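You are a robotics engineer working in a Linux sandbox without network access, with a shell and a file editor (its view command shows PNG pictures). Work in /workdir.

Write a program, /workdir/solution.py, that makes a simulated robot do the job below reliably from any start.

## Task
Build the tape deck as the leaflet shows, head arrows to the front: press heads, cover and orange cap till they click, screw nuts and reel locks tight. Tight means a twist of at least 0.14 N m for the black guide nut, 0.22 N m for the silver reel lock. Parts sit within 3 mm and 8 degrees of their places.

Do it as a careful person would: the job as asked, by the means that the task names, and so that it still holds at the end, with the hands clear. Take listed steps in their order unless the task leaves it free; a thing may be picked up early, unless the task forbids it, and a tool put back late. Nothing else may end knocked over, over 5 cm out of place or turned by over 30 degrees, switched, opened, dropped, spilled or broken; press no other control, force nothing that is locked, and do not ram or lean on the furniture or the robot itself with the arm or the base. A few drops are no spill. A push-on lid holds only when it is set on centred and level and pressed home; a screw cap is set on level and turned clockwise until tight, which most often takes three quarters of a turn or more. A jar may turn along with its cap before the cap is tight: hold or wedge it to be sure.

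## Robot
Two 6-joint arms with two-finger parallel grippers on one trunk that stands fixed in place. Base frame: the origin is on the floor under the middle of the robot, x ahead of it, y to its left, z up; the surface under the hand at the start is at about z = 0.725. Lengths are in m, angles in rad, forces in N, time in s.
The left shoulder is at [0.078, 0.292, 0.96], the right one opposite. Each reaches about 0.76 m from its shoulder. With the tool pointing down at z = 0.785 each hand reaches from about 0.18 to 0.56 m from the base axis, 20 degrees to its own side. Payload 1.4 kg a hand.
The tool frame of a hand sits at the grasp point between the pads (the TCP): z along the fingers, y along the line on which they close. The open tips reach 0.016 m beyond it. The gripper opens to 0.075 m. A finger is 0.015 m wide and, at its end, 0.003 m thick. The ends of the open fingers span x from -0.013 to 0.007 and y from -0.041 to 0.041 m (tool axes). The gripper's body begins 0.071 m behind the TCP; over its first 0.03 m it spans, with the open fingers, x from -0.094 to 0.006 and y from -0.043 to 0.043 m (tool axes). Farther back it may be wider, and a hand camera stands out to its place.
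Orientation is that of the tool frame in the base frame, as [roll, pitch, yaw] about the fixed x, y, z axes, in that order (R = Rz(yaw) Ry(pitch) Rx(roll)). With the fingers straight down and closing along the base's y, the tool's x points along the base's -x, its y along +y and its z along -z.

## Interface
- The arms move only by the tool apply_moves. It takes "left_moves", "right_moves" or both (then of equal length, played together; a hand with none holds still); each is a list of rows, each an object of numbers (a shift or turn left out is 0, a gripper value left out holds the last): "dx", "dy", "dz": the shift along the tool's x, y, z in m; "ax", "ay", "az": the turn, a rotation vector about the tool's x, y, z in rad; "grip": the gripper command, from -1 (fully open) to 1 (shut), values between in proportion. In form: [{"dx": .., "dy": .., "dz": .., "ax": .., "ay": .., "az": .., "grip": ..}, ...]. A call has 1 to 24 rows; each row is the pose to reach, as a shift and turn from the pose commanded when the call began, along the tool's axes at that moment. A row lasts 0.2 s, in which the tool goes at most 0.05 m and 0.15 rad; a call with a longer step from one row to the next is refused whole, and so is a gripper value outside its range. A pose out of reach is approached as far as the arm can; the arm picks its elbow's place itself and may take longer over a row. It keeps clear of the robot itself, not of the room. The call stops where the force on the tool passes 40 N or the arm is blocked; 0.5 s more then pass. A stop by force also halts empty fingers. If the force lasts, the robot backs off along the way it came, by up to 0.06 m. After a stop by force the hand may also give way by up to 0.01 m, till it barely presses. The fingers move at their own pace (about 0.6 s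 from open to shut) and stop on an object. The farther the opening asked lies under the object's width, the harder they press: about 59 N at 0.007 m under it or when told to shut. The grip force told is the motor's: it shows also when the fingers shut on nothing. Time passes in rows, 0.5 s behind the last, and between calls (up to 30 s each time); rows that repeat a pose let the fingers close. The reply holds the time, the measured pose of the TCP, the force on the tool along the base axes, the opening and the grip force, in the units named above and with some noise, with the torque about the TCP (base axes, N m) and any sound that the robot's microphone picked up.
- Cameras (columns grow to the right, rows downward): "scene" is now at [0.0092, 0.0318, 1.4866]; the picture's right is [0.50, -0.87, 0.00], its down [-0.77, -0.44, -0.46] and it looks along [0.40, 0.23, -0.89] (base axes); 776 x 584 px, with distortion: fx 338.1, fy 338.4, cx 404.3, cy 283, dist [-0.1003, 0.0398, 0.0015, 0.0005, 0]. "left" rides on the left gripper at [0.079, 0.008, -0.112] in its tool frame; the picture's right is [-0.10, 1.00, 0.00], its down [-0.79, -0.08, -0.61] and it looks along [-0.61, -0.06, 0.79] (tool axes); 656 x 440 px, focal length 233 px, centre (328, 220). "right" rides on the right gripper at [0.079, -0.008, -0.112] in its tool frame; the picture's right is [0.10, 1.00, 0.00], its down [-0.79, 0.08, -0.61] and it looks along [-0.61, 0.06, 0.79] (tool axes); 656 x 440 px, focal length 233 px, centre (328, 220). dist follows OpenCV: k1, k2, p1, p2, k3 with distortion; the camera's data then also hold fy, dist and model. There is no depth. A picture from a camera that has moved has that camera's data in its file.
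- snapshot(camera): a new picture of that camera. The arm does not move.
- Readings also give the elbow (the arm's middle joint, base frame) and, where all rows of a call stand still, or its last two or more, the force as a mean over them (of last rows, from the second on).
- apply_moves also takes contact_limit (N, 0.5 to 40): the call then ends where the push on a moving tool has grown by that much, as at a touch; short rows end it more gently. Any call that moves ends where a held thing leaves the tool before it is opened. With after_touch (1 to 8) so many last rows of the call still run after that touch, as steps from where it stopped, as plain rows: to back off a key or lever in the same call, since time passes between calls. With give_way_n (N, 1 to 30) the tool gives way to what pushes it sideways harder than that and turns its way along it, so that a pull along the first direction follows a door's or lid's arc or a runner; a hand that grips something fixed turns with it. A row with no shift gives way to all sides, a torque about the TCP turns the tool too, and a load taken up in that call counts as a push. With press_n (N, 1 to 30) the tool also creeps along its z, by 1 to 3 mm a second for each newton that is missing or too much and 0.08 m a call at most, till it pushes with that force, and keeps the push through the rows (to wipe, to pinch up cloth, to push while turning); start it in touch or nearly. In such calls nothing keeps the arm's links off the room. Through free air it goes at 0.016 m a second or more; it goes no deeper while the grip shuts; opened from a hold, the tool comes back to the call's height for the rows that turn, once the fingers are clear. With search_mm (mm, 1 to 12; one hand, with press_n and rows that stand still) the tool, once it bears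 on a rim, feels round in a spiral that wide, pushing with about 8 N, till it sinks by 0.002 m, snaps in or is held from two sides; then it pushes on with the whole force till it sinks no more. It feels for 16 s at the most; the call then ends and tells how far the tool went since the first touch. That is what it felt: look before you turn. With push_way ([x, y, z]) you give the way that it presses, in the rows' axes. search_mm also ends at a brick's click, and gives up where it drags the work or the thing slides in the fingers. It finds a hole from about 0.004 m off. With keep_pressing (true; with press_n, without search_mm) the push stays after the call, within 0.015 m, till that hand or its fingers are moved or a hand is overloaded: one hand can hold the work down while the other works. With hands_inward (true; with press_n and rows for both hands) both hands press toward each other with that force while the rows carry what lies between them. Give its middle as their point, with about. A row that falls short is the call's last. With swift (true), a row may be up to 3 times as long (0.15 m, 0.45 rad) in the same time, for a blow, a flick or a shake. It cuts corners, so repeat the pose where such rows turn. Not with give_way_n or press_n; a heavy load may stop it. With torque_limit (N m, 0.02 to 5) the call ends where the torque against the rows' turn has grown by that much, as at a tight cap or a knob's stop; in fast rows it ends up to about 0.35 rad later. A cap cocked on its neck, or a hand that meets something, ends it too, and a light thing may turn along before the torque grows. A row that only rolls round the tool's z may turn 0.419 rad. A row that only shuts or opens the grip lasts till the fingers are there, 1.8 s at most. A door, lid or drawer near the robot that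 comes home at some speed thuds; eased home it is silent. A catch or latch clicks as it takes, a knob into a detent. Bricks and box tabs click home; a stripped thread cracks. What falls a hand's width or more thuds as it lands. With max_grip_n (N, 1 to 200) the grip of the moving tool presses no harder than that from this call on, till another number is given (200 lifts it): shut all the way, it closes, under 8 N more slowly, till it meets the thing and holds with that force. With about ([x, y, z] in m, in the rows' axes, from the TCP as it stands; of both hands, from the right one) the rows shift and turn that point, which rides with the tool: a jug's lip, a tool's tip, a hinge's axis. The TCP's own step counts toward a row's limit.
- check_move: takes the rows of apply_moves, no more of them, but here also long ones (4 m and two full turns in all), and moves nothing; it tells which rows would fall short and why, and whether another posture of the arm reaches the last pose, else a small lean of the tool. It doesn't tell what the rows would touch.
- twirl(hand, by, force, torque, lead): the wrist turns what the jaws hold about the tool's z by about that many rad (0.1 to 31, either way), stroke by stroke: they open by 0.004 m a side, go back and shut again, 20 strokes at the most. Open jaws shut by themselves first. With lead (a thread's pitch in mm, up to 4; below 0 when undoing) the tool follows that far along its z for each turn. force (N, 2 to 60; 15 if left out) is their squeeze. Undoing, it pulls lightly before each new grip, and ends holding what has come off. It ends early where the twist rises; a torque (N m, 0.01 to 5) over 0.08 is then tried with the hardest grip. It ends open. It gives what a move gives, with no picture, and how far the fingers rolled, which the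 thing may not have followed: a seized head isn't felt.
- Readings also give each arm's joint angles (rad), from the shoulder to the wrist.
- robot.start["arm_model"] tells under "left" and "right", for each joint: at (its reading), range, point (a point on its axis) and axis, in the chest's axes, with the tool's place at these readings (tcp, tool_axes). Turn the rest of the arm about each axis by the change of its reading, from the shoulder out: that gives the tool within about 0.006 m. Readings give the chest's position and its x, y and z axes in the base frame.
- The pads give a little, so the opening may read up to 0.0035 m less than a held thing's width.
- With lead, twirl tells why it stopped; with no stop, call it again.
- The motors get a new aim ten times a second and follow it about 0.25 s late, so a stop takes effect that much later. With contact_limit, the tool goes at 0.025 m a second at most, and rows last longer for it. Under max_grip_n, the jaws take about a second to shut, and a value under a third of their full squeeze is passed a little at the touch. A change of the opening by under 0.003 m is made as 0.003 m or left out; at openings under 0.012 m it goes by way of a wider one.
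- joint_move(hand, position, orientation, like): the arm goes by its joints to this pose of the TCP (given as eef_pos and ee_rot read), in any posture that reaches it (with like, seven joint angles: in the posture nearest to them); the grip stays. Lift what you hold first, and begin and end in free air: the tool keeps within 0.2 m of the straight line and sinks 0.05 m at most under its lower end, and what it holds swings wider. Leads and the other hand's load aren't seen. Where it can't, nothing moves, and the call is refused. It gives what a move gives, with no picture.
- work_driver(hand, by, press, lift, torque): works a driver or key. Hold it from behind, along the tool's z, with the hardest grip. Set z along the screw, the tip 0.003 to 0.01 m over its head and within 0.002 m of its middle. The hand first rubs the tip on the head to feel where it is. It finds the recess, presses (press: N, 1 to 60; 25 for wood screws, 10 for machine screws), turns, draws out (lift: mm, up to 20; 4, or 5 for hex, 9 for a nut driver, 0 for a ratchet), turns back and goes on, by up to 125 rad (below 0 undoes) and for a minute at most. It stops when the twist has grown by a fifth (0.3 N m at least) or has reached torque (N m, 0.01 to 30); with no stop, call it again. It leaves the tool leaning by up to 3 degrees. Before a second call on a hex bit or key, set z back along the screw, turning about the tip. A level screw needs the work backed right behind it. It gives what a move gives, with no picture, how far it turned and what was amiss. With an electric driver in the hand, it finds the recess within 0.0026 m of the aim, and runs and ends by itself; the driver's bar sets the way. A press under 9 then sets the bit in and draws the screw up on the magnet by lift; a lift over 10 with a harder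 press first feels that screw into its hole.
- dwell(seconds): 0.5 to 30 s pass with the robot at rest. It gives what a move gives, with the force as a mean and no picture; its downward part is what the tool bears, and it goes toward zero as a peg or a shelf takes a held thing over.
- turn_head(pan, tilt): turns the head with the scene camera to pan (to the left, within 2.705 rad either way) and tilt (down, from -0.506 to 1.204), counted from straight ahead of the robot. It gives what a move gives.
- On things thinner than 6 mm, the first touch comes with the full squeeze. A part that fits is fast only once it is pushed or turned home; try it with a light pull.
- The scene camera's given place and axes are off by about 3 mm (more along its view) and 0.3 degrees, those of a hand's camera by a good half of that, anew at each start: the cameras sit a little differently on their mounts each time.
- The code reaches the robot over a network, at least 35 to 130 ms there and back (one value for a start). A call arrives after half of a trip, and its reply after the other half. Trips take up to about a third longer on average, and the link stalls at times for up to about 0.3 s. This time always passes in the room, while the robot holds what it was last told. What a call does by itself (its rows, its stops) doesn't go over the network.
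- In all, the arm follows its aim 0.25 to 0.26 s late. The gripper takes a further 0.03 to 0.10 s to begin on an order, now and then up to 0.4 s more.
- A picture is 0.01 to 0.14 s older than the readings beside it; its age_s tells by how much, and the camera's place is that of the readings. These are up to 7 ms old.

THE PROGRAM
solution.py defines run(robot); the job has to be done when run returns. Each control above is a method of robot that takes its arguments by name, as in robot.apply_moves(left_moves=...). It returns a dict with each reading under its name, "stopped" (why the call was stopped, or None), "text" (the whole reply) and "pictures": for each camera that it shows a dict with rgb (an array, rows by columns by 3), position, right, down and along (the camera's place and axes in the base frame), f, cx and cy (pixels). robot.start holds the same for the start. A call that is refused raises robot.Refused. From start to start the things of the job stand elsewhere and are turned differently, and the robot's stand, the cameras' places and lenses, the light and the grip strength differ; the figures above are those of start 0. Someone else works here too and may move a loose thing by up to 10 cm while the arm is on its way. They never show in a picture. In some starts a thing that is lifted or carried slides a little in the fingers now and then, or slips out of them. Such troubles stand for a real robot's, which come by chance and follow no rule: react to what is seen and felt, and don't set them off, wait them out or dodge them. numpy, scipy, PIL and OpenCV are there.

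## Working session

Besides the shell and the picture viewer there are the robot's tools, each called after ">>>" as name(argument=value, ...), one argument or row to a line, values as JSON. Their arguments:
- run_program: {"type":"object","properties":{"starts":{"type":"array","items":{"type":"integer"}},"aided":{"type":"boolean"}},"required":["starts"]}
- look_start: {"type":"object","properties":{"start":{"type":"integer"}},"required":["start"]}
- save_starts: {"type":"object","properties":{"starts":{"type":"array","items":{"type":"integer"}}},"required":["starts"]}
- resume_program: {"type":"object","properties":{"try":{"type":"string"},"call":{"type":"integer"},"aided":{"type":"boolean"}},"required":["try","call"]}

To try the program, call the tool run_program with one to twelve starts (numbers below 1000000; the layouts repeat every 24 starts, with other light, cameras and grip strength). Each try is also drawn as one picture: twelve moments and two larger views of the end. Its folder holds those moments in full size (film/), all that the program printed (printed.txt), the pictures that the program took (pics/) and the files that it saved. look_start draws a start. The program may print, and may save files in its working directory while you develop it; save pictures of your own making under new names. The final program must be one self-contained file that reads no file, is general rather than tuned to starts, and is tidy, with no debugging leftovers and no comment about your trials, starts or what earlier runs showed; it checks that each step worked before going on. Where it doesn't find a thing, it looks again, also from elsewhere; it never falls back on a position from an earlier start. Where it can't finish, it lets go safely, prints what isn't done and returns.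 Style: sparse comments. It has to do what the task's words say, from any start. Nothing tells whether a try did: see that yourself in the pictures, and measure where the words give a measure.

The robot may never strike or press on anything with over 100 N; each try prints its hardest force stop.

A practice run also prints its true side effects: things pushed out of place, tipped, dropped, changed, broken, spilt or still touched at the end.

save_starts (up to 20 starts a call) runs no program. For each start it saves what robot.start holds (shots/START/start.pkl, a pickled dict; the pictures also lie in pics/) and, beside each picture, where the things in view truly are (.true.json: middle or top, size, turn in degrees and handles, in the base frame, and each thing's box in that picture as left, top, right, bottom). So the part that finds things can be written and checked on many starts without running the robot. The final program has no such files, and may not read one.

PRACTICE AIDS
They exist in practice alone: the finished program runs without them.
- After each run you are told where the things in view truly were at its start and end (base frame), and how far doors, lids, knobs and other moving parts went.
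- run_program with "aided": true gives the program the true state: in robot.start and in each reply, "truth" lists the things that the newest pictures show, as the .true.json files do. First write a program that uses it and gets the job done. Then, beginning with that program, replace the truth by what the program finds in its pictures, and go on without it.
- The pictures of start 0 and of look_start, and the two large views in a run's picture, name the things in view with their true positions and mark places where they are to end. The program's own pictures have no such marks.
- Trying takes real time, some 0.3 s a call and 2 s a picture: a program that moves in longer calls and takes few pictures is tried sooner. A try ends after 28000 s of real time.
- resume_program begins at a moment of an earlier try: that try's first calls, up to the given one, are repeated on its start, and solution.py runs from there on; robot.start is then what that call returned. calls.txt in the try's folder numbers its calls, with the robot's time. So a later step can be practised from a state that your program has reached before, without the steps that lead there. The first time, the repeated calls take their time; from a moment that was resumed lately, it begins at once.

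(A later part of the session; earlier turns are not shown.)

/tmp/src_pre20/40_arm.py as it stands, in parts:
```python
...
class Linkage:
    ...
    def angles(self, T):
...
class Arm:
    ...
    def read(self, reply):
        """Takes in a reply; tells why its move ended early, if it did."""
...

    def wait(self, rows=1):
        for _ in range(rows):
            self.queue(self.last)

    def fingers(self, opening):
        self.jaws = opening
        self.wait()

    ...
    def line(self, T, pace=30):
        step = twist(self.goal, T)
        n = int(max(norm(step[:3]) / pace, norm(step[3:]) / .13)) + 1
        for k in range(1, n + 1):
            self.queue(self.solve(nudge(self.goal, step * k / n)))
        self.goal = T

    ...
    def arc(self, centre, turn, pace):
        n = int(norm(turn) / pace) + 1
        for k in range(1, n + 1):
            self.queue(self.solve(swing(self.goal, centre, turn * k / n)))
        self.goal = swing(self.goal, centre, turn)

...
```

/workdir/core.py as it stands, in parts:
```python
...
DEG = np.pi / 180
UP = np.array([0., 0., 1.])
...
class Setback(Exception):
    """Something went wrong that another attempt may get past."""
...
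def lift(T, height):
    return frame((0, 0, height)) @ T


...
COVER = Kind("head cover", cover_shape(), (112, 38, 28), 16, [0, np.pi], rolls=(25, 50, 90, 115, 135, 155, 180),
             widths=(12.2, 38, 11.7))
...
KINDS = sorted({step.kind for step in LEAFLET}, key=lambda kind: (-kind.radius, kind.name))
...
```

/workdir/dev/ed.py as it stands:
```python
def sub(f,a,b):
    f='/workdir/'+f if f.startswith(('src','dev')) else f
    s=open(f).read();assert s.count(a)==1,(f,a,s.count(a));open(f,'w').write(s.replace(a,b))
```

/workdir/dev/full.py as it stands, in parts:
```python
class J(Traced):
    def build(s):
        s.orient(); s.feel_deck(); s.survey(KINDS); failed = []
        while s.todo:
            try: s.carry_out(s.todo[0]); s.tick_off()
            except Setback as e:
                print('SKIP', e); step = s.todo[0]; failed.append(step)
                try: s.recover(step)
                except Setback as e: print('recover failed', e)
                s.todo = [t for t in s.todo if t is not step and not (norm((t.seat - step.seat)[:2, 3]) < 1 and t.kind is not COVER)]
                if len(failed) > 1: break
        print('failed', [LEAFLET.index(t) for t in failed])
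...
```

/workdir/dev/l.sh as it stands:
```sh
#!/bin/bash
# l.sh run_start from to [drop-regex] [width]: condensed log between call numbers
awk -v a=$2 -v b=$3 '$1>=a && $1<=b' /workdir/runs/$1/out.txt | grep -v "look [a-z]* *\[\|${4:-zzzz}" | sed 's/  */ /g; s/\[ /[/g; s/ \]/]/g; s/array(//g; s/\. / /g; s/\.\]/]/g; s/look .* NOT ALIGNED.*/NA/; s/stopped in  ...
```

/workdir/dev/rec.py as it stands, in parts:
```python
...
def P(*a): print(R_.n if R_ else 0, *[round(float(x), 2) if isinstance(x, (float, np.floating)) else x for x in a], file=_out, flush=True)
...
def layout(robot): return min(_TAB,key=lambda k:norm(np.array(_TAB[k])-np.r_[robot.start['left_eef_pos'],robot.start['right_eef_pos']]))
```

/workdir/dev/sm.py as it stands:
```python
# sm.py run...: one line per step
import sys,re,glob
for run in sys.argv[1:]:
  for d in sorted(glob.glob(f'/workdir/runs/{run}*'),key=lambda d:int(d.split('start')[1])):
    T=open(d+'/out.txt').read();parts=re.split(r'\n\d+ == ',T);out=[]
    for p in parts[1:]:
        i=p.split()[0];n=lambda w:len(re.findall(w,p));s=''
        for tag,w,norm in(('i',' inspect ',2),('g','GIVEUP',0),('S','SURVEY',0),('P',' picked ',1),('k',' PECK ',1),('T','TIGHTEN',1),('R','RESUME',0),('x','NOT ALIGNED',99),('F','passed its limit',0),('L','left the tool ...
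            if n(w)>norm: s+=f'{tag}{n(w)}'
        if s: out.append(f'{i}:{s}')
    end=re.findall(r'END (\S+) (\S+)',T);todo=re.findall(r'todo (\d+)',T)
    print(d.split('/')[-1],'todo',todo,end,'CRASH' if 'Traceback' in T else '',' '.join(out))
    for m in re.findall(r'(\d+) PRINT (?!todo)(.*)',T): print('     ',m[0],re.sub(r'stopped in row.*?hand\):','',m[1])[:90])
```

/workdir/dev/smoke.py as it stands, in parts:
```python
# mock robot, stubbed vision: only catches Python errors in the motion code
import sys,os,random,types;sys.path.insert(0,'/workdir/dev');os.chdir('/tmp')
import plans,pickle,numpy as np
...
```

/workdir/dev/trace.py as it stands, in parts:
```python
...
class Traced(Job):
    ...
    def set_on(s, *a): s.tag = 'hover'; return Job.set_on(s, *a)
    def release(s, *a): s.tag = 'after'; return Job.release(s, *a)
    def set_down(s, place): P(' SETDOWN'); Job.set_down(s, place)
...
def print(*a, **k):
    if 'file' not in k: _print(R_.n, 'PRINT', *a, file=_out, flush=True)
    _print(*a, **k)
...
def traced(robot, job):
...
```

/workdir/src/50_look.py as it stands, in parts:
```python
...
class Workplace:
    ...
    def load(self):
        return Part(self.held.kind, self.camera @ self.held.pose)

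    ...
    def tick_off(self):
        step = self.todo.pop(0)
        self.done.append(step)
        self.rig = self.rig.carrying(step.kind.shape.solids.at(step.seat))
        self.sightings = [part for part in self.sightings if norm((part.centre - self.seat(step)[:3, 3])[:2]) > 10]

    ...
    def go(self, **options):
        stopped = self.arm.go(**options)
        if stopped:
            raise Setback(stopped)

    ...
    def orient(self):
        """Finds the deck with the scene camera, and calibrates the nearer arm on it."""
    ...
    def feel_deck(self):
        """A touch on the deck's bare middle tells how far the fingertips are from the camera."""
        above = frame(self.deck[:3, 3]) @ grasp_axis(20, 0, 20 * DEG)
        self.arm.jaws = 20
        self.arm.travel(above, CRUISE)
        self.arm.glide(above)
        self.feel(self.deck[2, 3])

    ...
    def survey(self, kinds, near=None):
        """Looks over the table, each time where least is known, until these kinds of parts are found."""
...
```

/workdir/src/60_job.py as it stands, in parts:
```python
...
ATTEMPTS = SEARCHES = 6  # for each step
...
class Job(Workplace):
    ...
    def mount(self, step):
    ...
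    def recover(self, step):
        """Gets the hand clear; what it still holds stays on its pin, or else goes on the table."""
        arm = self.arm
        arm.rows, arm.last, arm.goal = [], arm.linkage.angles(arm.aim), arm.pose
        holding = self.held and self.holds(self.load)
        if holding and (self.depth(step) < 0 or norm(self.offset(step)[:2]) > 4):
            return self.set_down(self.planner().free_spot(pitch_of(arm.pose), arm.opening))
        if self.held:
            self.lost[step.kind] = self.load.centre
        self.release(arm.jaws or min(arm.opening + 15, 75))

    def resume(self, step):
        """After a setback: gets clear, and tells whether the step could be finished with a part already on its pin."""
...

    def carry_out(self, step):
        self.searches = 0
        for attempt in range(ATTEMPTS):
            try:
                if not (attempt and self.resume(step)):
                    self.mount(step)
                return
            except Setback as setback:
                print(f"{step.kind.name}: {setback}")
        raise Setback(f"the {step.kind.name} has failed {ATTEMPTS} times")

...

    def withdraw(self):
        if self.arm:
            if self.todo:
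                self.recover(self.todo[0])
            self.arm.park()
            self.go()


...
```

```bash
cd /workdir; cat > /tmp/e5.py <<'E'
import sys,re;sys.path.insert(0,'/workdir/dev')
from ed import sub
J='src/60_job.py';L='src/50_look.py';P='src/45_plan.py';A='src/40_arm.py'
s=open('/workdir/'+J).read();a=s.index('    def carry_out(');b=s.index('    def withdraw(')
s=s[:a]+'''    def persist(self, name, action):
        """Tries the action until it gets past its setbacks; it is told whether there has been one."""
        for attempt in range(ATTEMPTS):
            try:
                return action(attempt > 0)
            except Setback as setback:
                print(f"{name}: {setback}")
                for arm in self.arms:
                    arm.cancel()
        raise Setback(f"the {name} has failed {ATTEMPTS} times")

    def prepare(self, again):
        self.orient()
        self.feel_deck()
        if not (again and self.sightings):
            self.survey(KINDS)

    def carry_out(self, step):
        self.searches = 0
        self.persist(step.kind.name, lambda again: again and self.resume(step) or self.mount(step))

    def build(self):
        self.persist("first look", self.prepare)
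        while self.todo:
            self.carry_out(self.todo[0])
            self.tick_off()

'''+s[b:]
open('/workdir/'+J,'w').write(s)
sub(J,"        arm.rows, arm.last, arm.goal = [], arm.linkage.angles(arm.aim), arm.pose\n","        arm.cancel()\n")
sub(A,'''    def wait(self, rows=1):''','''    def cancel(self):
        self.rows, self.last, self.goal = [], self.linkage.angles(self.aim), self.pose

    def wait(self, rows=1):''')
sub('dev/full.py',"s.orient(); s.feel_deck(); s.survey(KINDS); failed = []","s.persist('first look', s.prepare); failed = []")
E
python /tmp/e5.py; cat > dev/cov.py <<'E'
exec(open('/dev/null').read()) if False else None
E
cat dev/full.py | sed 's/^def run.*//' > dev/cov.py; cat >> dev/cov.py <<'E'
class C(J):
    dropped = False
    def set_on(s, step, place):
        case = {7: (35, 0), 11: (-35, 0), 12: (45, 45), 22: (-45, 70)}.get(layout(s.robot))
        if step.kind is COVER and case and not s.dropped:
            s.dropped = True; a = s.arm; P('TESTDROP', case)
            a.line(lift(a.goal, case[1])); a.arc(s.load.centre * (1, 1, 0) + a.goal[2, 3] * UP, case[0] * DEG * a.goal[:3, 0], .1)
            if not case[1]: a.line(lift(a.goal, -12), 6)
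            a.wait(2); s.go(); a.fingers(70); a.wait(2); a.go(); raise Setback('test drop')
        return J.set_on(s, step, place)
def run(robot): traced(robot, C)
E
./build.sh; for n in 3 7; do python dev/smoke.py $n 2>&1 | tail -4 | cut -c1-150; done; ./build.sh cov
```

```text
silver reel lock: force
silver reel lock: force
silver reel lock: force
The deck is built.
silver reel lock: force
silver reel lock: force
silver reel lock: force
The deck is built.
```

>>> run_program(
  starts=[7,11,12,22,3,8,2,5,6,15,23,1],
  aided=true,
)

```text
start 7: the program ran to its end; ended at 1523 s after 713 calls; force stops 1, the hardest at 40 N; side effects: none; picture: runs/020_start7/film.png
truly, at the start (base frame, m): bare tape deck middle [0.51, 0.27, 0.784], turned -90.0 degrees; brass spacer middle [0.322, 0.658, 0.73], turned 99.0 degrees; guide roller middle [0.356, 0.542, 0.733], turned -62.0 degrees; brass spacer middle [0.305, -0.128, 0.73], turned -46.0 degrees; guide roller middle [0.317, 0.062, 0.733], turned 118.0 degrees; capstan sleeve middle [0.453, 0.058, 0.748], turned -90.0 degrees; rubber pinch roller middle [0.464, 0.007, 0.744], turned -87.0 degrees; full silver reel middle [0.605, 0.538, 0.748], turned -90.0 degrees; empty gold reel middle [0.605, 0.002, 0.748], turned -90.0 degrees; black guide nut middle [0.398, 0.591, 0.743], turned -90.0 degrees; silver reel lock middle [0.456, 0.602, 0.744], turned 125.0 degrees; black guide nut middle [0.398, -0.051, 0.743], turned -90.0 degrees; silver reel lock middle [0.455, -0.052, 0.744], turned -90.0 degrees; black erase head middle [0.51, 0.537, 0.747], turned -78.0 degrees; red record head middle [0.513, 0.605, 0.747], turned 164.0 degrees; green playback head middle [0.51, 0.485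, 0.747], turned -82.0 degrees
truly, at the end (base frame, m): bare tape deck middle [0.51, 0.27, 0.784], turned -90.0 degrees; guide roller middle [0.438, 0.4, 0.805], turned -47.0 degrees; guide roller middle [0.438, 0.14, 0.805], turned 133.0 degrees; capstan sleeve middle [0.452, 0.214, 0.804], turned -65.0 degrees; rubber pinch roller middle [0.424, 0.206, 0.804], turned -72.0 degrees; full silver reel middle [0.554, 0.354, 0.81], turned -120.0 degrees; empty gold reel middle [0.555, 0.188, 0.81], turned -92.0 degrees; black guide nut middle [0.438, 0.4, 0.82], turned -106.0 degrees; silver reel lock middle [0.555, 0.353, 0.828], turned 123.0 degrees; black guide nut middle [0.438, 0.14, 0.82], turned -120.0 degrees; silver reel lock middle [0.555, 0.187, 0.828], turned 4.0 degrees; head cover middle [0.44, 0.3, 0.807], turned -90.0 degrees; orange roller cap middle [0.424, 0.206, 0.817], turned -134.0 degrees
head cover: test drop
silver reel lock: stopped in row 9 (left hand): the force on the tool passed its limit at 40 N (the readings are from after the stop); the commanded pose is now the measured one
failed []
todo 0

start 11: the program ran to its end; ended at 387 s after 187 calls; force stops 0; side effects: pb deck cover is still touched; picture: runs/020_start11/film.png
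truly, at the start (base frame, m): bare tape deck middle [0.491, 0.364, 0.782], turned 0.0 degrees; brass spacer middle [0.308, 0.518, 0.73], turned 2.0 degrees; guide roller middle [0.302, 0.657, 0.733], turned 51.0 degrees; brass spacer middle [0.274, 0.132, 0.73], turned -105.0 degrees; guide roller middle [0.347, 0.155, 0.733], turned 81.0 degrees; capstan sleeve middle [0.453, 0.108, 0.748], turned -90.0 degrees; rubber pinch roller middle [0.457, 0.151, 0.744], turned 116.0 degrees; full silver reel middle [0.605, 0.588, 0.748], turned -90.0 degrees; empty gold reel middle [0.605, 0.052, 0.748], turned -90.0 degrees; black guide nut middle [0.398, 0.641, 0.743], turned -90.0 degrees; silver reel lock middle [0.455, 0.642, 0.744], turned -90.0 degrees; black guide nut middle [0.398, -0.001, 0.743], turned -90.0 degrees; silver reel lock middle [0.455, -0.002, 0.744], turned -90.0 degrees; black erase head middle [0.51, 0.587, 0.747], turned -78.0 degrees; red record head middle [0.51, 0.639, 0.747], turned -105.0 degrees; green playback head middle [0.51, 0.535, 0.747], turned -82.0 degrees
truly, at the end (base frame, m): bare tape deck middle [0.491, 0.364, 0.782], turned 0.0 degrees; brass spacer middle [0.308, 0.518, 0.73], turned 2.0 degrees; guide roller middle [0.302, 0.657, 0.733], turned 51.0 degrees; brass spacer middle [0.274, 0.132, 0.73], turned -105.0 degrees; guide roller middle [0.347, 0.155, 0.733], turned 81.0 degrees; capstan sleeve middle [0.453, 0.108, 0.748], turned -90.0 degrees; rubber pinch roller middle [0.457, 0.151, 0.744], turned 116.0 degrees; full silver reel middle [0.605, 0.588, 0.748], turned -90.0 degrees; black guide nut middle [0.398, 0.641, 0.743], turned -90.0 degrees; silver reel lock middle [0.455, 0.642, 0.744], turned -90.0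 degrees; black guide nut middle [0.398, -0.001, 0.743], turned -90.0 degrees; silver reel lock middle [0.455, -0.002, 0.744], turned -90.0 degrees; head cover middle [0.258, 0.055, 0.781], turned -87.0 degrees; orange roller cap middle [0.449, 0.574, 0.743], turned 73.0 degrees; red synth plug middle [0.4, -0.076, 0.744], turned 0.0 degrees; red synth plug middle [0.438, -0.076, 0.744], turned 0.0 degrees
head cover: test drop
lf.fetch(step)
  File "solution.py", line 1815, in fetch
    self.set_down(place)
    ~~~~~~~~~~~~~^^^^^^^
  File "solution.py", line 2133, in set_down
    def set_down(s, place): P(' SETDOWN'); Job.set_down(s, place)
                                           ~~~~~~~~~~~~^^^^^^^^^^
  File "solution.py", line 1799, in set_down
    self.release(place.opening, backwards=True)
    ~~~~~~~~~~~~^^^^^^^^^^^^^^^^^^^^^^^^^^^^^^^
TypeError: Traced.release() got an unexpected keyword argument 'backwards'

start 12: the program ran to its end; ended at 279 s after 139 calls; force stops 0; side effects: pb deck cover is still touched; picture: runs/020_start12/film.png
truly, at the start (base frame, m): bare tape deck middle [0.51, 0.27, 0.784], turned -90.0 degrees; brass spacer middle [0.372, 0.52, 0.742], turned -153.0 degrees; guide roller middle [0.32, 0.623, 0.733], turned 146.0 degrees; brass spacer middle [0.327, -0.117, 0.73], turned 52.0 degrees; guide roller middle [0.3, 0.007, 0.733], turned -112.0 degrees; capstan sleeve middle [0.464, 0.044, 0.748], turned 38.0 degrees; rubber pinch roller middle [0.453, 0.007, 0.744], turned -90.0 degrees; full silver reel middle [0.605, 0.538, 0.748], turned -90.0 degrees; empty gold reel middle [0.605, 0.002, 0.748], turned -90.0 degrees; black guide nut middle [0.398, 0.591, 0.743], turned -90.0 degrees;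 silver reel lock middle [0.455, 0.592, 0.744], turned -90.0 degrees; black guide nut middle [0.398, -0.051, 0.743], turned -90.0 degrees; silver reel lock middle [0.455, -0.052, 0.744], turned -90.0 degrees; black erase head middle [0.51, 0.537, 0.747], turned -78.0 degrees; red record head middle [0.51, 0.589, 0.747], turned -105.0 degrees; green playback head middle [0.51, 0.485, 0.747], turned -82.0 degrees
truly, at the end (base frame, m): bare tape deck middle [0.51, 0.27, 0.784], turned -90.0 degrees; guide roller middle [0.32, 0.623, 0.733], turned 146.0 degrees; brass spacer middle [0.327, -0.117, 0.73], turned 52.0 degrees; guide roller middle [0.3, 0.007, 0.733], turned -112.0 degrees; capstan sleeve middle [0.464, 0.044, 0.748], turned 38.0 degrees; rubber pinch roller middle [0.453, 0.007, 0.744], turned -90.0 degrees; full silver reel middle [0.605, 0.538, 0.748], turned -90.0 degrees; empty gold reel middle [0.605, 0.002, 0.748], turned -90.0 degrees; black guide nut middle [0.398, 0.591, 0.743], turned -90.0 degrees; black guide nut middle [0.398, -0.051, 0.743], turned -90.0 degrees; silver reel lock middle [0.455, -0.052, 0.744], turned -90.0 degrees; head cover middle [0.293, 0.1, 0.74], turned -60.0 degrees; red synth plug middle [0.401, -0.126, 0.744], turned 0.0 degrees; red synth plug middle [0.438, -0.126, 0.744], turned 0.0 degrees; tape deck parts board middle [0.52, 0.27, 0.731], turned -90.0 degrees; blue synth plug middle [0.474, -0.126, 0.744], turned 0.0 degrees
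head cover: test drop
lf.fetch(step)
  File "solution.py", line 1815, in fetch
    self.set_down(place)
    ~~~~~~~~~~~~~^^^^^^^
  File "solution.py", line 2133, in set_down
    def set_down(s, place): P(' SETDOWN'); Job.set_down(s, place)
                                           ~~~~~~~~~~~~^^^^^^^^^^
  File "solution.py", line 1799, in set_down
    self.release(place.opening, backwards=True)
    ~~~~~~~~~~~~^^^^^^^^^^^^^^^^^^^^^^^^^^^^^^^
TypeError: Traced.release() got an unexpected keyword argument 'backwards'

start 22: the program ran to its end; ended at 431 s after 177 calls; force stops 0; side effects: pb deck cover is still touched; picture: runs/020_start22/film.png
truly, at the start (base frame, m): bare tape deck middle [0.508, 0.336, 0.784], turned -7.0 degrees; brass spacer middle [0.272, 0.482, 0.73], turned 61.0 degrees; guide roller middle [0.316, 0.583, 0.733], turned 138.0 degrees; brass spacer middle [0.357, 0.092, 0.73], turned -139.0 degrees; guide roller middle [0.309, 0.098, 0.733], turned -47.0 degrees; capstan sleeve middle [0.505, 0.137, 0.748], turned -97.0 degrees; rubber pinch roller middle [0.453, 0.057, 0.744], turned -90.0 degrees; full silver reel middle [0.605, 0.588, 0.748], turned -90.0 degrees; empty gold reel middle [0.605, 0.052, 0.748], turned -90.0 degrees; black guide nut middle [0.379, 0.633, 0.743], turned 83.0 degrees; silver reel lock middle [0.455, 0.642, 0.744], turned -90.0 degrees; black guide nut middle [0.397, -0.013, 0.743], turned -97.0 degrees; silver reel lock middle [0.455, -0.002, 0.744], turned -90.0 degrees; black erase head middle [0.51, 0.587, 0.747], turned -78.0 degrees; red record head middle [0.51, 0.639, 0.747], turned -105.0 degrees; green playback head middle [0.51, 0.535, 0.747], turned -82.0 degrees
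truly, at the end (base frame, m): bare tape deck middle [0.508, 0.336, 0.784], turned -7.0 degrees; brass spacer middle [0.357, 0.092, 0.73], turned -139.0 degrees; capstan sleeve middle [0.505, 0.137, 0.748], turned -97.0 degrees; rubber pinch roller middle [0.453, 0.057, 0.744], turned -90.0 degrees; full silver reel middle [0.605, 0.588, 0.748], turned -90.0 degrees; empty gold reel middle [0.606, 0.052, 0.748], turned -90.0 degrees; black guide nut middle [0.397, -0.013, 0.743], turned -97.0 degrees; silver reel lock middle [0.451, -0.002, 0.744], turned -89.0 degrees; black erase head middle [0.44, 0.274, 0.804], turned -7.0 degrees; red record head middle [0.47, 0.27, 0.803], turned -8.0 degrees; green playback head middle [0.5, 0.266, 0.803], turned -7.0 degrees; head cover middle [0.3, -0.007, 0.782], turned 89.0 degrees; red synth plug middle [0.401, -0.076, 0.744], turned 0.0 degrees; red synth plug middle [0.438, -0.076, 0.744], turned 0.0 degrees; blue synth plug middle [0.474, -0.076, 0.744], turned 0.0 degrees; blue synth plug middle [0.512, -0.076, 0.744], turned 0.0 degrees
head cover: test drop
lf.fetch(step)
  File "solution.py", line 1815, in fetch
    self.set_down(place)
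    ~~~~~~~~~~~~~^^^^^^^
  File "solution.py", line 2133, in set_down
    def set_down(s, place): P(' SETDOWN'); Job.set_down(s, place)
                                           ~~~~~~~~~~~~^^^^^^^^^^
  File "solution.py", line 1799, in set_down
    self.release(place.opening, backwards=True)
    ~~~~~~~~~~~~^^^^^^^^^^^^^^^^^^^^^^^^^^^^^^^
TypeError: Traced.release() got an unexpected keyword argument 'backwards'

start 3: the program ran to its end; ended at 284 s after 127 calls; force stops 0; side effects: pb deck sleeve is still touched; picture: runs/020_start3/film.png
truly, at the start (base frame, m): bare tape deck middle [0.51, 0.27, 0.784], turned -90.0 degrees; brass spacer middle [0.359, 0.599, 0.73], turned 143.0 degrees; guide roller middle [0.315, 0.643, 0.733], turned 24.0 degrees; brass spacer middle [0.374, 0.057, 0.742], turned 159.0 degrees; guide roller middle [0.342, -0.031, 0.733], turned -35.0 degrees; capstan sleeve middle [0.655, 0.094, 0.748], turned 96.0 degrees; rubber pinch roller middle [0.453, 0.007, 0.744], turned -90.0 degrees; full silver reel middle [0.605, 0.538, 0.748], turned -90.0 degrees; empty gold reel middle [0.605, 0.002, 0.748], turned -90.0 degrees; black guide nut middle [0.398, 0.591, 0.743], turned -90.0 degrees; silver reel lock middle [0.455, 0.592, 0.744], turned -90.0 degrees; black guide nut middle [0.407, -0.041, 0.743], turned -105.0 degrees; silver reel lock middle [0.455, -0.052, 0.744], turned -90.0 degrees; black erase head middle [0.51, 0.537, 0.747], turned -78.0 degrees; red record head middle [0.51, 0.589, 0.747], turned -105.0 degrees; green playback head middle [0.505, 0.472, 0.747], turned 89.0 degrees
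truly, at the end (base frame, m): bare tape deck middle [0.51, 0.27, 0.784], turned -90.0 degrees; brass spacer middle [0.359, 0.599, 0.73], turned 143.0 degrees; guide roller middle [0.315, 0.643, 0.733], turned 24.0 degrees; brass spacer middle [0.374, 0.057, 0.742], turned 159.0 degrees; guide roller middle [0.342, -0.031, 0.733], turned -35.0 degrees; capstan sleeve middle [0.298, 0.549, 0.736], turned 170.0 degrees; rubber pinch roller middle [0.453, 0.007, 0.744], turned -90.0 degrees; full silver reel middle [0.605, 0.538, 0.748], turned -90.0 degrees; empty gold reel middle [0.605, 0.002, 0.748], turned -90.0 degrees; black guide nut middle [0.398, 0.591, 0.743], turned -90.0 degrees; silver reel lock middle [0.455, 0.592, 0.744], turned -90.0 degrees; black guide nut middle [0.407, -0.041, 0.743], turned -105.0 degrees; silver reel lock middle [0.455, -0.052, 0.744], turned -90.0 degrees; head cover middle [0.44, 0.3, 0.807], turned -90.0 degrees; orange roller cap middle [0.453, 0.51, 0.743], turned -90.0 degrees; teal t-shirt middle [0.503, 0.765, 0.76], its own corners (two of the hem, then the upper outer ends) [[0.424, 0.771, 0.727], [0.502, 0.791, 0.726], [0.521, 0.667, 0.726], [0.443, 0.838, 0.728]], the middle of its top edge [0.596, 0.713, 0.727], 18% lying open
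lf.fetch(step)
  File "solution.py", line 1815, in fetch
    self.set_down(place)
    ~~~~~~~~~~~~~^^^^^^^
  File "solution.py", line 2133, in set_down
    def set_down(s, place): P(' SETDOWN'); Job.set_down(s, place)
                                           ~~~~~~~~~~~~^^^^^^^^^^
  File "solution.py", line 1799, in set_down
    self.release(place.opening, backwards=True)
    ~~~~~~~~~~~~^^^^^^^^^^^^^^^^^^^^^^^^^^^^^^^
TypeError: Traced.release() got an unexpected keyword argument 'backwards'

start 8: the program ran to its end; ended at 352 s after 150 calls; force stops 0; side effects: pb deck sleeve is still touched; picture: runs/020_start8/film.png
truly, at the start (base frame, m): bare tape deck middle [0.51, 0.27, 0.784], turned -90.0 degrees; brass spacer middle [0.299, 0.459, 0.73], turned -175.0 degrees; guide roller middle [0.315, 0.602, 0.733], turned -24.0 degrees; brass spacer middle [0.326, -0.141, 0.73], turned 46.0 degrees; guide roller middle [0.315, -0.091, 0.733], turned 19.0 degrees; capstan sleeve middle [0.654, 0.1, 0.748], turned -77.0 degrees; rubber pinch roller middle [0.453, 0.007, 0.744], turned -90.0 degrees; full silver reel middle [0.605, 0.538, 0.748], turned -90.0 degrees; empty gold reel middle [0.605, 0.002, 0.748], turned -90.0 degrees; black guide nut middle [0.398, 0.591, 0.743], turned -90.0 degrees; silver reel lock middle [0.455, 0.592, 0.744], turned -90.0 degrees; black guide nut middle [0.398, -0.051, 0.743], turned -90.0 degrees; silver reel lock middle [0.455, -0.052, 0.744], turned -90.0 degrees; black erase head middle [0.494, 0.534, 0.747], turned 107.0 degrees; red record head middle [0.51, 0.589, 0.747], turned -105.0 degrees; green playback head middle [0.51, 0.485, 0.747], turned -82.0 degrees
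truly, at the end (base frame, m): bare tape deck middle [0.51, 0.27, 0.784], turned -90.0 degrees; guide roller middle [0.315, 0.602, 0.733], turned -24.0 degrees; brass spacer middle [0.326, -0.141, 0.73], turned 46.0 degrees; guide roller middle [0.315, -0.091, 0.733], turned 19.0 degrees; capstan sleeve middle [0.295, 0.004, 0.736], turned -125.0 degrees; rubber pinch roller middle [0.453, 0.007, 0.744], turned -90.0 degrees; full silver reel middle [0.605, 0.538, 0.748], turned -90.0 degrees; empty gold reel middle [0.605, 0.002, 0.748], turned -90.0 degrees; black guide nut middle [0.398, 0.591, 0.743], turned -90.0 degrees; silver reel lock middle [0.455, 0.592, 0.744], turned -90.0 degrees; black guide nut middle [0.398, -0.051, 0.743], turned -90.0 degrees; silver reel lock middle [0.455, -0.052, 0.744], turned -90.0 degrees; red synth plug middle [0.401, -0.126, 0.744], turned 0.0 degrees; red synth plug middle [0.438, -0.126, 0.744], turned 0.0 degrees; blue synth plug middle [0.474, -0.126, 0.744], turned 0.0 degrees; blue synth plug middle [0.512, -0.126, 0.744], turned 0.0 degrees
lf.fetch(step)
  File "solution.py", line 1815, in fetch
    self.set_down(place)
    ~~~~~~~~~~~~~^^^^^^^
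  File "solution.py", line 2133, in set_down
    def set_down(s, place): P(' SETDOWN'); Job.set_down(s, place)
                                           ~~~~~~~~~~~~^^^^^^^^^^
  File "solution.py", line 1799, in set_down
    self.release(place.opening, backwards=True)
    ~~~~~~~~~~~~^^^^^^^^^^^^^^^^^^^^^^^^^^^^^^^
TypeError: Traced.release() got an unexpected keyword argument 'backwards'

start 2: the program ran to its end; ended at 524 s after 263 calls; force stops 0; side effects: pb deck roller0 is still touched; picture: runs/020_start2/film.png
truly, at the start (base frame, m): bare tape deck middle [0.51, 0.27, 0.784], turned -90.0 degrees; brass spacer middle [0.408, 0.706, 0.73], turned 107.0 degrees; guide roller middle [0.348, 0.506, 0.738], turned 94.0 degrees; brass spacer middle [0.314, 0.059, 0.73], turned 112.0 degrees; guide roller middle [0.352, -0.111, 0.733], turned 88.0 degrees; capstan sleeve middle [0.453, 0.058, 0.748], turned -90.0 degrees; rubber pinch roller middle [0.453, 0.007, 0.744], turned -90.0 degrees; full silver reel middle [0.605, 0.538, 0.748], turned -90.0 degrees; empty gold reel middle [0.605, 0.002, 0.748], turned -90.0 degrees; black guide nut middle [0.398, 0.591, 0.743], turned -90.0 degrees; silver reel lock middle [0.455, 0.592, 0.744], turned -90.0 degrees; black guide nut middle [0.398, -0.051, 0.743], turned -90.0 degrees; silver reel lock middle [0.455, -0.052, 0.744], turned -90.0 degrees; black erase head middle [0.51, 0.537, 0.747], turned -78.0 degrees; red record head middle [0.51, 0.589, 0.747], turned -105.0 degrees; green playback head middle [0.51, 0.485, 0.747], turned -82.0 degrees
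truly, at the end (base frame, m): bare tape deck middle [0.51, 0.27, 0.784], turned -90.0 degrees; brass spacer middle [0.439, 0.4, 0.792], turned 78.0 degrees; guide roller middle [0.294, 0.355, 0.736], turned 135.0 degrees; brass spacer middle [0.438, 0.14, 0.792], turned 126.0 degrees; guide roller middle [0.352, -0.111, 0.733], turned 88.0 degrees; capstan sleeve middle [0.452, 0.213, 0.804], turned -15.0 degrees; rubber pinch roller middle [0.424, 0.206, 0.804], turned -46.0 degrees; full silver reel middle [0.605, 0.538, 0.748], turned -90.0 degrees; empty gold reel middle [0.605, 0.002, 0.748], turned -90.0 degrees; silver reel lock middle [0.455, 0.592, 0.744], turned -90.0 degrees; black guide nut middle [0.398, -0.051, 0.743], turned -90.0 degrees; silver reel lock middle [0.455, -0.052, 0.744], turned -90.0 degrees; black erase head middle [0.44, 0.33, 0.803], turned -90.0 degrees; red record head middle [0.44, 0.3, 0.803], turned -91.0 degrees; green playback head middle [0.44, 0.27, 0.804], turned -90.0 degrees; head cover middle [0.44, 0.3, 0.807], turned -90.0 degrees
lf.fetch(step)
  File "solution.py", line 1815, in fetch
    self.set_down(place)
    ~~~~~~~~~~~~~^^^^^^^
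  File "solution.py", line 2133, in set_down
    def set_down(s, place): P(' SETDOWN'); Job.set_down(s, place)
                                           ~~~~~~~~~~~~^^^^^^^^^^
  File "solution.py", line 1799, in set_down
    self.release(place.opening, backwards=True)
    ~~~~~~~~~~~~^^^^^^^^^^^^^^^^^^^^^^^^^^^^^^^
TypeError: Traced.release() got an unexpected keyword argument 'backwards'

start 5: the program ran to its end; ended at 829 s after 356 calls; force stops 1, the hardest at 40 N; side effects: pb deck roller0 is still touched; picture: runs/020_start5/film.png
truly, at the start (base frame, m): bare tape deck middle [0.51, 0.27, 0.784], turned -90.0 degrees; brass spacer middle [0.314, 0.553, 0.73], turned 166.0 degrees; guide roller middle [0.351, 0.525, 0.738], turned -89.0 degrees; brass spacer middle [0.213, 0.077, 0.73], turned 47.0 degrees; guide roller middle [0.353, -0.051, 0.733], turned -83.0 degrees; capstan sleeve middle [0.453, 0.058, 0.748], turned -90.0 degrees; rubber pinch roller middle [0.453, 0.007, 0.744], turned -90.0 degrees; full silver reel middle [0.605, 0.538, 0.748], turned -90.0 degrees; empty gold reel middle [0.605, 0.002, 0.748], turned -90.0 degrees; black guide nut middle [0.384, 0.607, 0.743], turned 178.0 degrees; silver reel lock middle [0.455, 0.592, 0.744], turned -90.0 degrees; black guide nut middle [0.398, -0.051, 0.743], turned -90.0 degrees; silver reel lock middle [0.455, -0.052, 0.744], turned -90.0 degrees; black erase head middle [0.51, 0.537, 0.747], turned -78.0 degrees; red record head middle [0.51, 0.589, 0.747], turned -105.0 degrees; green playback head middle [0.51, 0.485, 0.747], turned -82.0 degrees
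truly, at the end (base frame, m): bare tape deck middle [0.51, 0.27, 0.784], turned -90.0 degrees; brass spacer middle [0.438, 0.4, 0.792], turned 135.0 degrees; guide roller middle [0.293, 0.356, 0.737], turned -16.0 degrees; brass spacer middle [0.438, 0.14, 0.792], turned 31.0 degrees; guide roller middle [0.438, 0.4, 0.805], turned -67.0 degrees; capstan sleeve middle [0.452, 0.214, 0.804], turned 0.0 degrees; rubber pinch roller middle [0.424, 0.206, 0.804], turned -60.0 degrees; full silver reel middle [0.605, 0.538, 0.748], turned -90.0 degrees; empty gold reel middle [0.605, 0.002, 0.748], turned -90.0 degrees; silver reel lock middle [0.455, 0.592, 0.744], turned -90.0 degrees; black guide nut middle [0.398, -0.051, 0.743], turned -90.0 degrees; silver reel lock middle [0.455, -0.052, 0.744], turned -90.0 degrees; black erase head middle [0.44, 0.33, 0.804], turned -90.0 degrees; red record head middle [0.44, 0.3, 0.803], turned -90.0 degrees; green playback head middle [0.44, 0.27, 0.803], turned -89.0 degrees; head cover middle [0.44, 0.3, 0.807], turned -90.0 degrees
guide roller: stopped in row 1 (left hand): the force on the tool passed its limit at 40 N (the readings are from after the stop); the commanded pose is now the measured one
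lf.fetch(step)
  File "solution.py", line 1815, in fetch
    self.set_down(place)
    ~~~~~~~~~~~~~^^^^^^^
  File "solution.py", line 2133, in set_down
    def set_down(s, place): P(' SETDOWN'); Job.set_down(s, place)
                                           ~~~~~~~~~~~~^^^^^^^^^^
  File "solution.py", line 1799, in set_down
    self.release(place.opening, backwards=True)
    ~~~~~~~~~~~~^^^^^^^^^^^^^^^^^^^^^^^^^^^^^^^
TypeError: Traced.release() got an unexpected keyword argument 'backwards'

start 6: the program ran to its end; ended at 495 s after 249 calls; force stops 0; side effects: pb deck spacer1 is still touched; picture: runs/020_start6/film.png
truly, at the start (base frame, m): bare tape deck middle [0.51, 0.32, 0.784], turned -90.0 degrees; brass spacer middle [0.327, 0.492, 0.73], turned -29.0 degrees; guide roller middle [0.342, 0.706, 0.733], turned -29.0 degrees; brass spacer middle [0.215, 0.094, 0.73], turned -135.0 degrees; guide roller middle [0.36, 0.046, 0.74], turned -92.0 degrees; capstan sleeve middle [0.453, 0.108, 0.748], turned -90.0 degrees; rubber pinch roller middle [0.453, 0.057, 0.744], turned -90.0 degrees; full silver reel middle [0.605, 0.588, 0.748], turned -90.0 degrees; empty gold reel middle [0.605, 0.052, 0.748], turned -90.0 degrees; black guide nut middle [0.398, 0.641, 0.743], turned -90.0 degrees; silver reel lock middle [0.455, 0.642, 0.744], turned -90.0 degrees; black guide nut middle [0.398, -0.001, 0.743], turned -90.0 degrees; silver reel lock middle [0.455, -0.002, 0.744], turned -90.0 degrees; black erase head middle [0.51, 0.587, 0.747], turned -78.0 degrees; red record head middle [0.514, 0.624, 0.747], turned 96.0 degrees; green playback head middle [0.51, 0.535, 0.747], turned -82.0 degrees
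truly, at the end (base frame, m): bare tape deck middle [0.51, 0.32, 0.784], turned -90.0 degrees; brass spacer middle [0.438, 0.45, 0.792], turned -44.0 degrees; guide roller middle [0.342, 0.706, 0.733], turned -29.0 degrees; brass spacer middle [0.301, 0.197, 0.73], turned -164.0 degrees; rubber pinch roller middle [0.424, 0.256, 0.804], turned -90.0 degrees; full silver reel middle [0.605, 0.588, 0.748], turned -90.0 degrees; empty gold reel middle [0.605, 0.052, 0.748], turned -90.0 degrees; black guide nut middle [0.398, 0.641, 0.743], turned -90.0 degrees; silver reel lock middle [0.455, 0.642, 0.744], turned -90.0 degrees; black guide nut middle [0.398, -0.001, 0.743], turned -90.0 degrees; silver reel lock middle [0.455, -0.002, 0.744], turned -90.0 degrees; head cover middle [0.44, 0.35, 0.807], turned -90.0 degrees; orange roller cap middle [0.424, 0.256, 0.817], turned -134.0 degrees; tape deck parts board middle [0.52, 0.32, 0.731], turned -90.0 degrees; red synth plug middle [0.401, -0.076, 0.744], turned 0.0 degrees; red synth plug middle [0.438, -0.076, 0.744], turned 0.0 degrees
lf.fetch(step)
  File "solution.py", line 1815, in fetch
    self.set_down(place)
    ~~~~~~~~~~~~~^^^^^^^
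  File "solution.py", line 2133, in set_down
    def set_down(s, place): P(' SETDOWN'); Job.set_down(s, place)
                                           ~~~~~~~~~~~~^^^^^^^^^^
  File "solution.py", line 1799, in set_down
    self.release(place.opening, backwards=True)
    ~~~~~~~~~~~~^^^^^^^^^^^^^^^^^^^^^^^^^^^^^^^
TypeError: Traced.release() got an unexpected keyword argument 'backwards'

start 15: the program ran to its end; ended at 500 s after 264 calls; force stops 0; side effects: pb deck roller1 is still touched; picture: runs/020_start15/film.png
truly, at the start (base frame, m): bare tape deck middle [0.51, 0.27, 0.784], turned -90.0 degrees; brass spacer middle [0.238, 0.655, 0.73], turned 37.0 degrees; guide roller middle [0.323, 0.441, 0.733], turned 48.0 degrees; brass spacer middle [0.361, -0.085, 0.73], turned -141.0 degrees; guide roller middle [0.347, 0.021, 0.738], turned -88.0 degrees; capstan sleeve middle [0.453, 0.058, 0.748], turned -90.0 degrees; rubber pinch roller middle [0.453, 0.007, 0.744], turned -90.0 degrees; full silver reel middle [0.605, 0.538, 0.748], turned -90.0 degrees; empty gold reel middle [0.605, 0.002, 0.748], turned -90.0 degrees; black guide nut middle [0.398, 0.591, 0.743], turned -90.0 degrees; silver reel lock middle [0.455, 0.592, 0.744], turned -90.0 degrees; black guide nut middle [0.406, -0.042, 0.743], turned -28.0 degrees; silver reel lock middle [0.455, -0.052, 0.744], turned -90.0 degrees; black erase head middle [0.51, 0.537, 0.747], turned -78.0 degrees; red record head middle [0.51, 0.589, 0.747], turned -105.0 degrees; green playback head middle [0.51, 0.485, 0.747], turned -82.0 degrees
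truly, at the end (base frame, m): bare tape deck middle [0.51, 0.27, 0.784], turned -90.0 degrees; guide roller middle [0.438, 0.4, 0.805], turned 2.0 degrees; brass spacer middle [0.438, 0.14, 0.792], turned -113.0 degrees; guide roller middle [0.29, 0.204, 0.743], turned -136.0 degrees; rubber pinch roller middle [0.424, 0.205, 0.804], turned -135.0 degrees; full silver reel middle [0.605, 0.538, 0.748], turned -90.0 degrees; empty gold reel middle [0.605, 0.002, 0.748], turned -90.0 degrees; black guide nut middle [0.398, 0.591, 0.743], turned -90.0 degrees; silver reel lock middle [0.455, 0.592, 0.744], turned -90.0 degrees; black guide nut middle [0.406, -0.042, 0.743], turned -28.0 degrees; silver reel lock middle [0.455, -0.052, 0.744], turned -90.0 degrees; green playback head middle [0.44, 0.27, 0.803], turned -90.0 degrees; head cover middle [0.44, 0.3, 0.807], turned -90.0 degrees; orange roller cap middle [0.424, 0.206, 0.817], turned -135.0 degrees; tape deck parts board middle [0.52, 0.27, 0.731], turned -90.0 degrees; red synth plug middle [0.4, -0.126, 0.744], turned 0.0 degrees
lf.fetch(step)
  File "solution.py", line 1815, in fetch
    self.set_down(place)
    ~~~~~~~~~~~~~^^^^^^^
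  File "solution.py", line 2133, in set_down
    def set_down(s, place): P(' SETDOWN'); Job.set_down(s, place)
                                           ~~~~~~~~~~~~^^^^^^^^^^
  File "solution.py", line 1799, in set_down
    self.release(place.opening, backwards=True)
    ~~~~~~~~~~~~^^^^^^^^^^^^^^^^^^^^^^^^^^^^^^^
TypeError: Traced.release() got an unexpected keyword argument 'backwards'

start 23: the program ran to its end; ended at 564 s after 319 calls; force stops 0; side effects: pb deck spacer0 is still touched; picture: runs/020_start23/film.png
truly, at the start (base frame, m): bare tape deck middle [0.558, 0.231, 0.784], turned 176.0 degrees; brass spacer middle [0.217, 0.353, 0.73], turned 16.0 degrees; guide roller middle [0.397, 0.624, 0.733], turned -46.0 degrees; brass spacer middle [0.384, 0.045, 0.73], turned -147.0 degrees; guide roller middle [0.359, -0.081, 0.733], turned 147.0 degrees; capstan sleeve middle [0.503, 0.008, 0.748], turned -90.0 degrees; rubber pinch roller middle [0.503, -0.043, 0.744], turned -90.0 degrees; full silver reel middle [0.655, 0.488, 0.748], turned -90.0 degrees; empty gold reel middle [0.655, -0.048, 0.748], turned -90.0 degrees; black guide nut middle [0.448, 0.541, 0.743], turned -90.0 degrees; silver reel lock middle [0.505, 0.542, 0.744], turned -90.0 degrees; black guide nut middle [0.448, -0.101, 0.743], turned -90.0 degrees; silver reel lock middle [0.505, -0.102, 0.744], turned -90.0 degrees; black erase head middle [0.56, 0.487, 0.747], turned -78.0 degrees; red record head middle [0.56, 0.539, 0.747], turned -105.0 degrees; green playback head middle [0.56, 0.435, 0.747], turned -82.0 degrees
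truly, at the end (base frame, m): bare tape deck middle [0.558, 0.231, 0.784], turned 176.0 degrees; brass spacer middle [0.289, 0.003, 0.73], turned -133.0 degrees; guide roller middle [0.397, 0.624, 0.733], turned -46.0 degrees; guide roller middle [0.359, -0.081, 0.733], turned 147.0 degrees; full silver reel middle [0.655, 0.488, 0.748], turned -90.0 degrees; empty gold reel middle [0.655, -0.048, 0.748], turned -90.0 degrees; black guide nut middle [0.448, 0.541, 0.743], turned -90.0 degrees; silver reel lock middle [0.505, 0.542, 0.744], turned -90.0 degrees; black guide nut middle [0.448, -0.101, 0.743], turned -90.0 degrees; silver reel lock middle [0.505, -0.102, 0.744], turned -90.0 degrees; head cover middle [0.592, 0.299, 0.807], turned -4.0 degrees; red synth plug middle [0.45, -0.176, 0.744], turned 0.0 degrees; red synth plug middle [0.487, -0.176, 0.744], turned 0.0 degrees; blue synth plug middle [0.524, -0.176, 0.744], turned 0.0 degrees; blue synth plug middle [0.561, -0.176, 0.744], turned 0.0 degrees; tape deck parts board middle [0.57, 0.22, 0.731], turned -90.0 degrees
brass spacer: it does not sit on its place
brass spacer: it does not go on
m.pose), arm.opening))
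           ~~~~~~~~~~~~~^^^^^^^^^^^^^^^^^^^^^^^^^^^^^^^^^^^^^^^^^^^^^^^^^^^^^^^^^^^
  File "solution.py", line 2133, in set_down
    def set_down(s, place): P(' SETDOWN'); Job.set_down(s, place)
                                           ~~~~~~~~~~~~^^^^^^^^^^
  File "solution.py", line 1799, in set_down
    self.release(place.opening, backwards=True)
    ~~~~~~~~~~~~^^^^^^^^^^^^^^^^^^^^^^^^^^^^^^^
TypeError: Traced.release() got an unexpected keyword argument 'backwards'

start 1: the program ran to its end; ended at 1346 s after 617 calls; force stops 0; side effects: none; picture: runs/020_start1/film.png
truly, at the start (base frame, m): bare tape deck middle [0.51, 0.27, 0.784], turned -90.0 degrees; brass spacer middle [0.376, 0.509, 0.742], turned 116.0 degrees; guide roller middle [0.319, 0.615, 0.733], turned -6.0 degrees; brass spacer middle [0.408, -0.009, 0.742], turned -150.0 degrees; guide roller middle [0.324, -0.045, 0.733], turned -148.0 degrees; capstan sleeve middle [0.453, 0.058, 0.748], turned -90.0 degrees; rubber pinch roller middle [0.453, 0.007, 0.744], turned -90.0 degrees; full silver reel middle [0.605, 0.538, 0.748], turned -90.0 degrees; empty gold reel middle [0.605, 0.002, 0.748], turned -90.0 degrees; black guide nut middle [0.398, 0.591, 0.743], turned -90.0 degrees; silver reel lock middle [0.455, 0.592, 0.744], turned -90.0 degrees; black guide nut middle [0.398, -0.051, 0.743], turned -90.0 degrees; silver reel lock middle [0.455, -0.052, 0.744], turned -90.0 degrees; black erase head middle [0.499, 0.538, 0.747], turned 1.0 degrees; red record head middle [0.51, 0.589, 0.747], turned -105.0 degrees; green playback head middle [0.51, 0.485, 0.747], turned -82.0 degrees
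truly, at the end (base frame, m): bare tape deck middle [0.51, 0.27, 0.784], turned -90.0 degrees; guide roller middle [0.438, 0.4, 0.805], turned -36.0 degrees; guide roller middle [0.438, 0.14, 0.805], turned -103.0 degrees; capstan sleeve middle [0.452, 0.214, 0.804], turned 0.0 degrees; rubber pinch roller middle [0.424, 0.206, 0.804], turned -59.0 degrees; full silver reel middle [0.556, 0.353, 0.81], turned -105.0 degrees; empty gold reel middle [0.555, 0.187, 0.81], turned -57.0 degrees; black guide nut middle [0.438, 0.4, 0.82], turned -90.0 degrees; silver reel lock middle [0.555, 0.353, 0.828], turned -75.0 degrees; black guide nut middle [0.438, 0.14, 0.82], turned -90.0 degrees; silver reel lock middle [0.555, 0.187, 0.828], turned -63.0 degrees; head cover middle [0.44, 0.3, 0.807], turned -90.0 degrees; orange roller cap middle [0.424, 0.206, 0.817], turned -134.0 degrees
failed []
todo 0
```

```bash
cd /workdir; sed -i "s/def release(s, \*a): s.tag = 'after'; return Job.release(s, \*a)/def release(s, *a, **k): s.tag = 'after'; return Job.release(s, *a, **k)/" dev/trace.py; python dev/sm.py 020 | cut -c1-150 | grep -v "^ *[0-9]* \(lf.fetch\|m.pose\|failed\)"; for n in 7 11 12 22; do a=$(grep TESTDROP runs/020_start$n/out.txt | cut -d' ' -f1); echo "-- $n"; dev/l.sh 020_start$n $a $((a+45)) 'load\|SITS' 130 | head -16; done
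```

```text
020_start1 todo ['0'] [('1346.3', '46.93')]  16:k2
020_start2 todo [] [('524.5', '82.66')] CRASH 
020_start3 todo [] [('284.1', '53.19')] CRASH 
020_start5 todo [] [('829.2', '198.41')] CRASH 8:k2 10:i6g10S1R1F2
      296 guide roller:  the force on the tool passed its limit at 40 N (the readings are from after
020_start6 todo [] [('495.1', '75.44')] CRASH 2:k2
020_start7 todo ['0'] [('1522.8', '58.28')]  3:i3S1P2R1 15:T2 16:T2R1F2
      113 head cover: test drop
      632 silver reel lock:  the force on the tool passed its limit at 40 N (the readings are from a
020_start8 todo [] [('351.8', '70.99')] CRASH 4:g1S1
020_start11 todo [] [('386.8', '62.85')] CRASH 1:k3 2:k2 3:S1P2R1
      169 head cover: test drop
020_start12 todo [] [('278.8', '44.29')] CRASH 0:i3 2:k2 3:S1P2R1
      119 head cover: test drop
020_start15 todo [] [('500.3', '55.34')] CRASH 
020_start22 todo [] [('430.7', '108.47')] CRASH 2:k2 3:i3S1P2R1
      152 head cover: test drop
020_start23 todo [] [('564.3', '48.37')] CRASH 7:P2k8R3
      248 brass spacer: it does not sit on its place
      315 brass spacer: it does not go on
-- 7
111x 111 picked 37.2 tips 15.12
111 TESTDROP (35, 0)
113 PRINT head cover: test drop
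113 RESUME
119 SURVEY [] silve reel 0.92 [609 535 749] t0; gold reel 0.90 [608 -0 749] t0; reel lock 0.92 [457 -55 744] t0; head cover 0.77 [
122x 122 inspect 0.67 moved [9.7 24.7 6.1] tilt 13 
124 inspect 0.95 moved [4.3 6.8 -6.2] tilt 0 
124 plan True [517 23 751] pitch 0 take 37 56 [-27 66 -40 -30 -1 103] place 37 56 [7 30 13 -46 -0 83]
126 between 0.95 tilt 0 miss [-0.4 0.5 -1.3]
128 between 0.93 tilt 0 miss [0.7 -0.1 -0]
130 picked 37.2 tips 17.15
141 PECK 4 [0 0] depth 6.88 off [-0.8 -0.2] F [-0.3 0.1 0.5] tilt 0
143 !! apply {'heard': 'snap'}
143 CLICK True 2 'snap' [-0.4 0.9 -1.3]
145 == 4 capstan sleeve clock 289.5 cpu 35
148 inspect 0.64 moved [-0.8 0.1 0] t-e [0.3 0 -0] tilt 0/0 
-- 11
167x 167 picked 37.4 tips 15.68
167 TESTDROP (-35, 0)
169 PRINT head cover: test drop
169 RESUME
175 SURVEY [] gold reel 0.89 [596 46 750] t0; silve reel 0.88 [596 582 748] t0; pinch roller 0.95 [448 146 744] t0; reel lock 0.91
177x 177 inspect 0.45 moved [-0.4 0.5 1.8] tilt 89 
177 plan False [496 45 758] pitch 50 take 27 30 [-20 48 1 -77 -46 -59] place 36 30 [-36 64 -16 -18 -25 26]
179x 179 between 0.53 tilt 89 miss [0.3 2.2 -2.4]
181x 181 between 0.42 tilt 89 miss [0 1.6 0.5]
183x 183 picked 11.0 tips 28.14
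183 SETDOWN
186x 187 Traceback (most recent call last):
187 PRINT lf.fetch(step)
187 END 386.8 62.85
-- 12
117x 117 picked 37.2 tips 17.1
117 TESTDROP (45, 45)
119 PRINT head cover: test drop
119 RESUME
125 SURVEY [] silve reel 0.89 [603 541 749] t0; reel lock 0.96 [453 594 744] t0; gold reel 0.87 [606 4 750] t0; reel lock 0.90 [45
127x 127 inspect 0.81 moved [-1.3 -0.9 0.7] tilt 0 
127 plan False [502 -12 752] pitch 10 take 26 56 [-38 64 -36 -40 -7 -73] place 21 56 [-41 28 34 -72 -3 -16]
129x 129 between 0.82 tilt 0 miss [3.1 1.9 -0.4]
131x 131 between 0.81 tilt 0 miss [1.4 2.3 -1.2]
133x 133 between 0.82 tilt 1 miss [0.3 0.6 0]
135x 135 picked 38.1 tips 13.03
135 SETDOWN
139 Traceback (most recent call last):
139 PRINT lf.fetch(step)
139 END 278.8 44.29
-- 22
150x 150 picked 37.2 tips 16.41
150 TESTDROP (-45, 70)
152 PRINT head cover: test drop
152 RESUME
158x 158 inspect None at [609 -93 740] was 0.25 
160x 160 SURVEY [] gold reel 0.94 [606 53 749] t0; pinch roller 0.95 [457 58 744] t0; reel lock 0.92 [456 -3 744] t0; guide nut 0.96 [3
163 inspect 0.42 moved [2.8 1.5 5.9] tilt 103 
163 plan False [488 52 762] pitch -34 take 39 30 [-15 41 22 -89 -30 106] place 27 30 [-52 12 64 -131 -5 -8]
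165 between 0.23 tilt 105 miss [3.8 -0.6 2.7]
167 between 0.51 tilt 90 miss [-3.7 -2.5 4.2]
169 between 0.54 tilt 90 miss [1.6 -0.5 -2.5]
171 between 0.51 tilt 90 miss [1.7 -0.1 -1.6]
173 picked 10.9 tips 31.34
173 SETDOWN
176x 177 Traceback (most recent call last):
177 PRINT lf.fetch(step)
```

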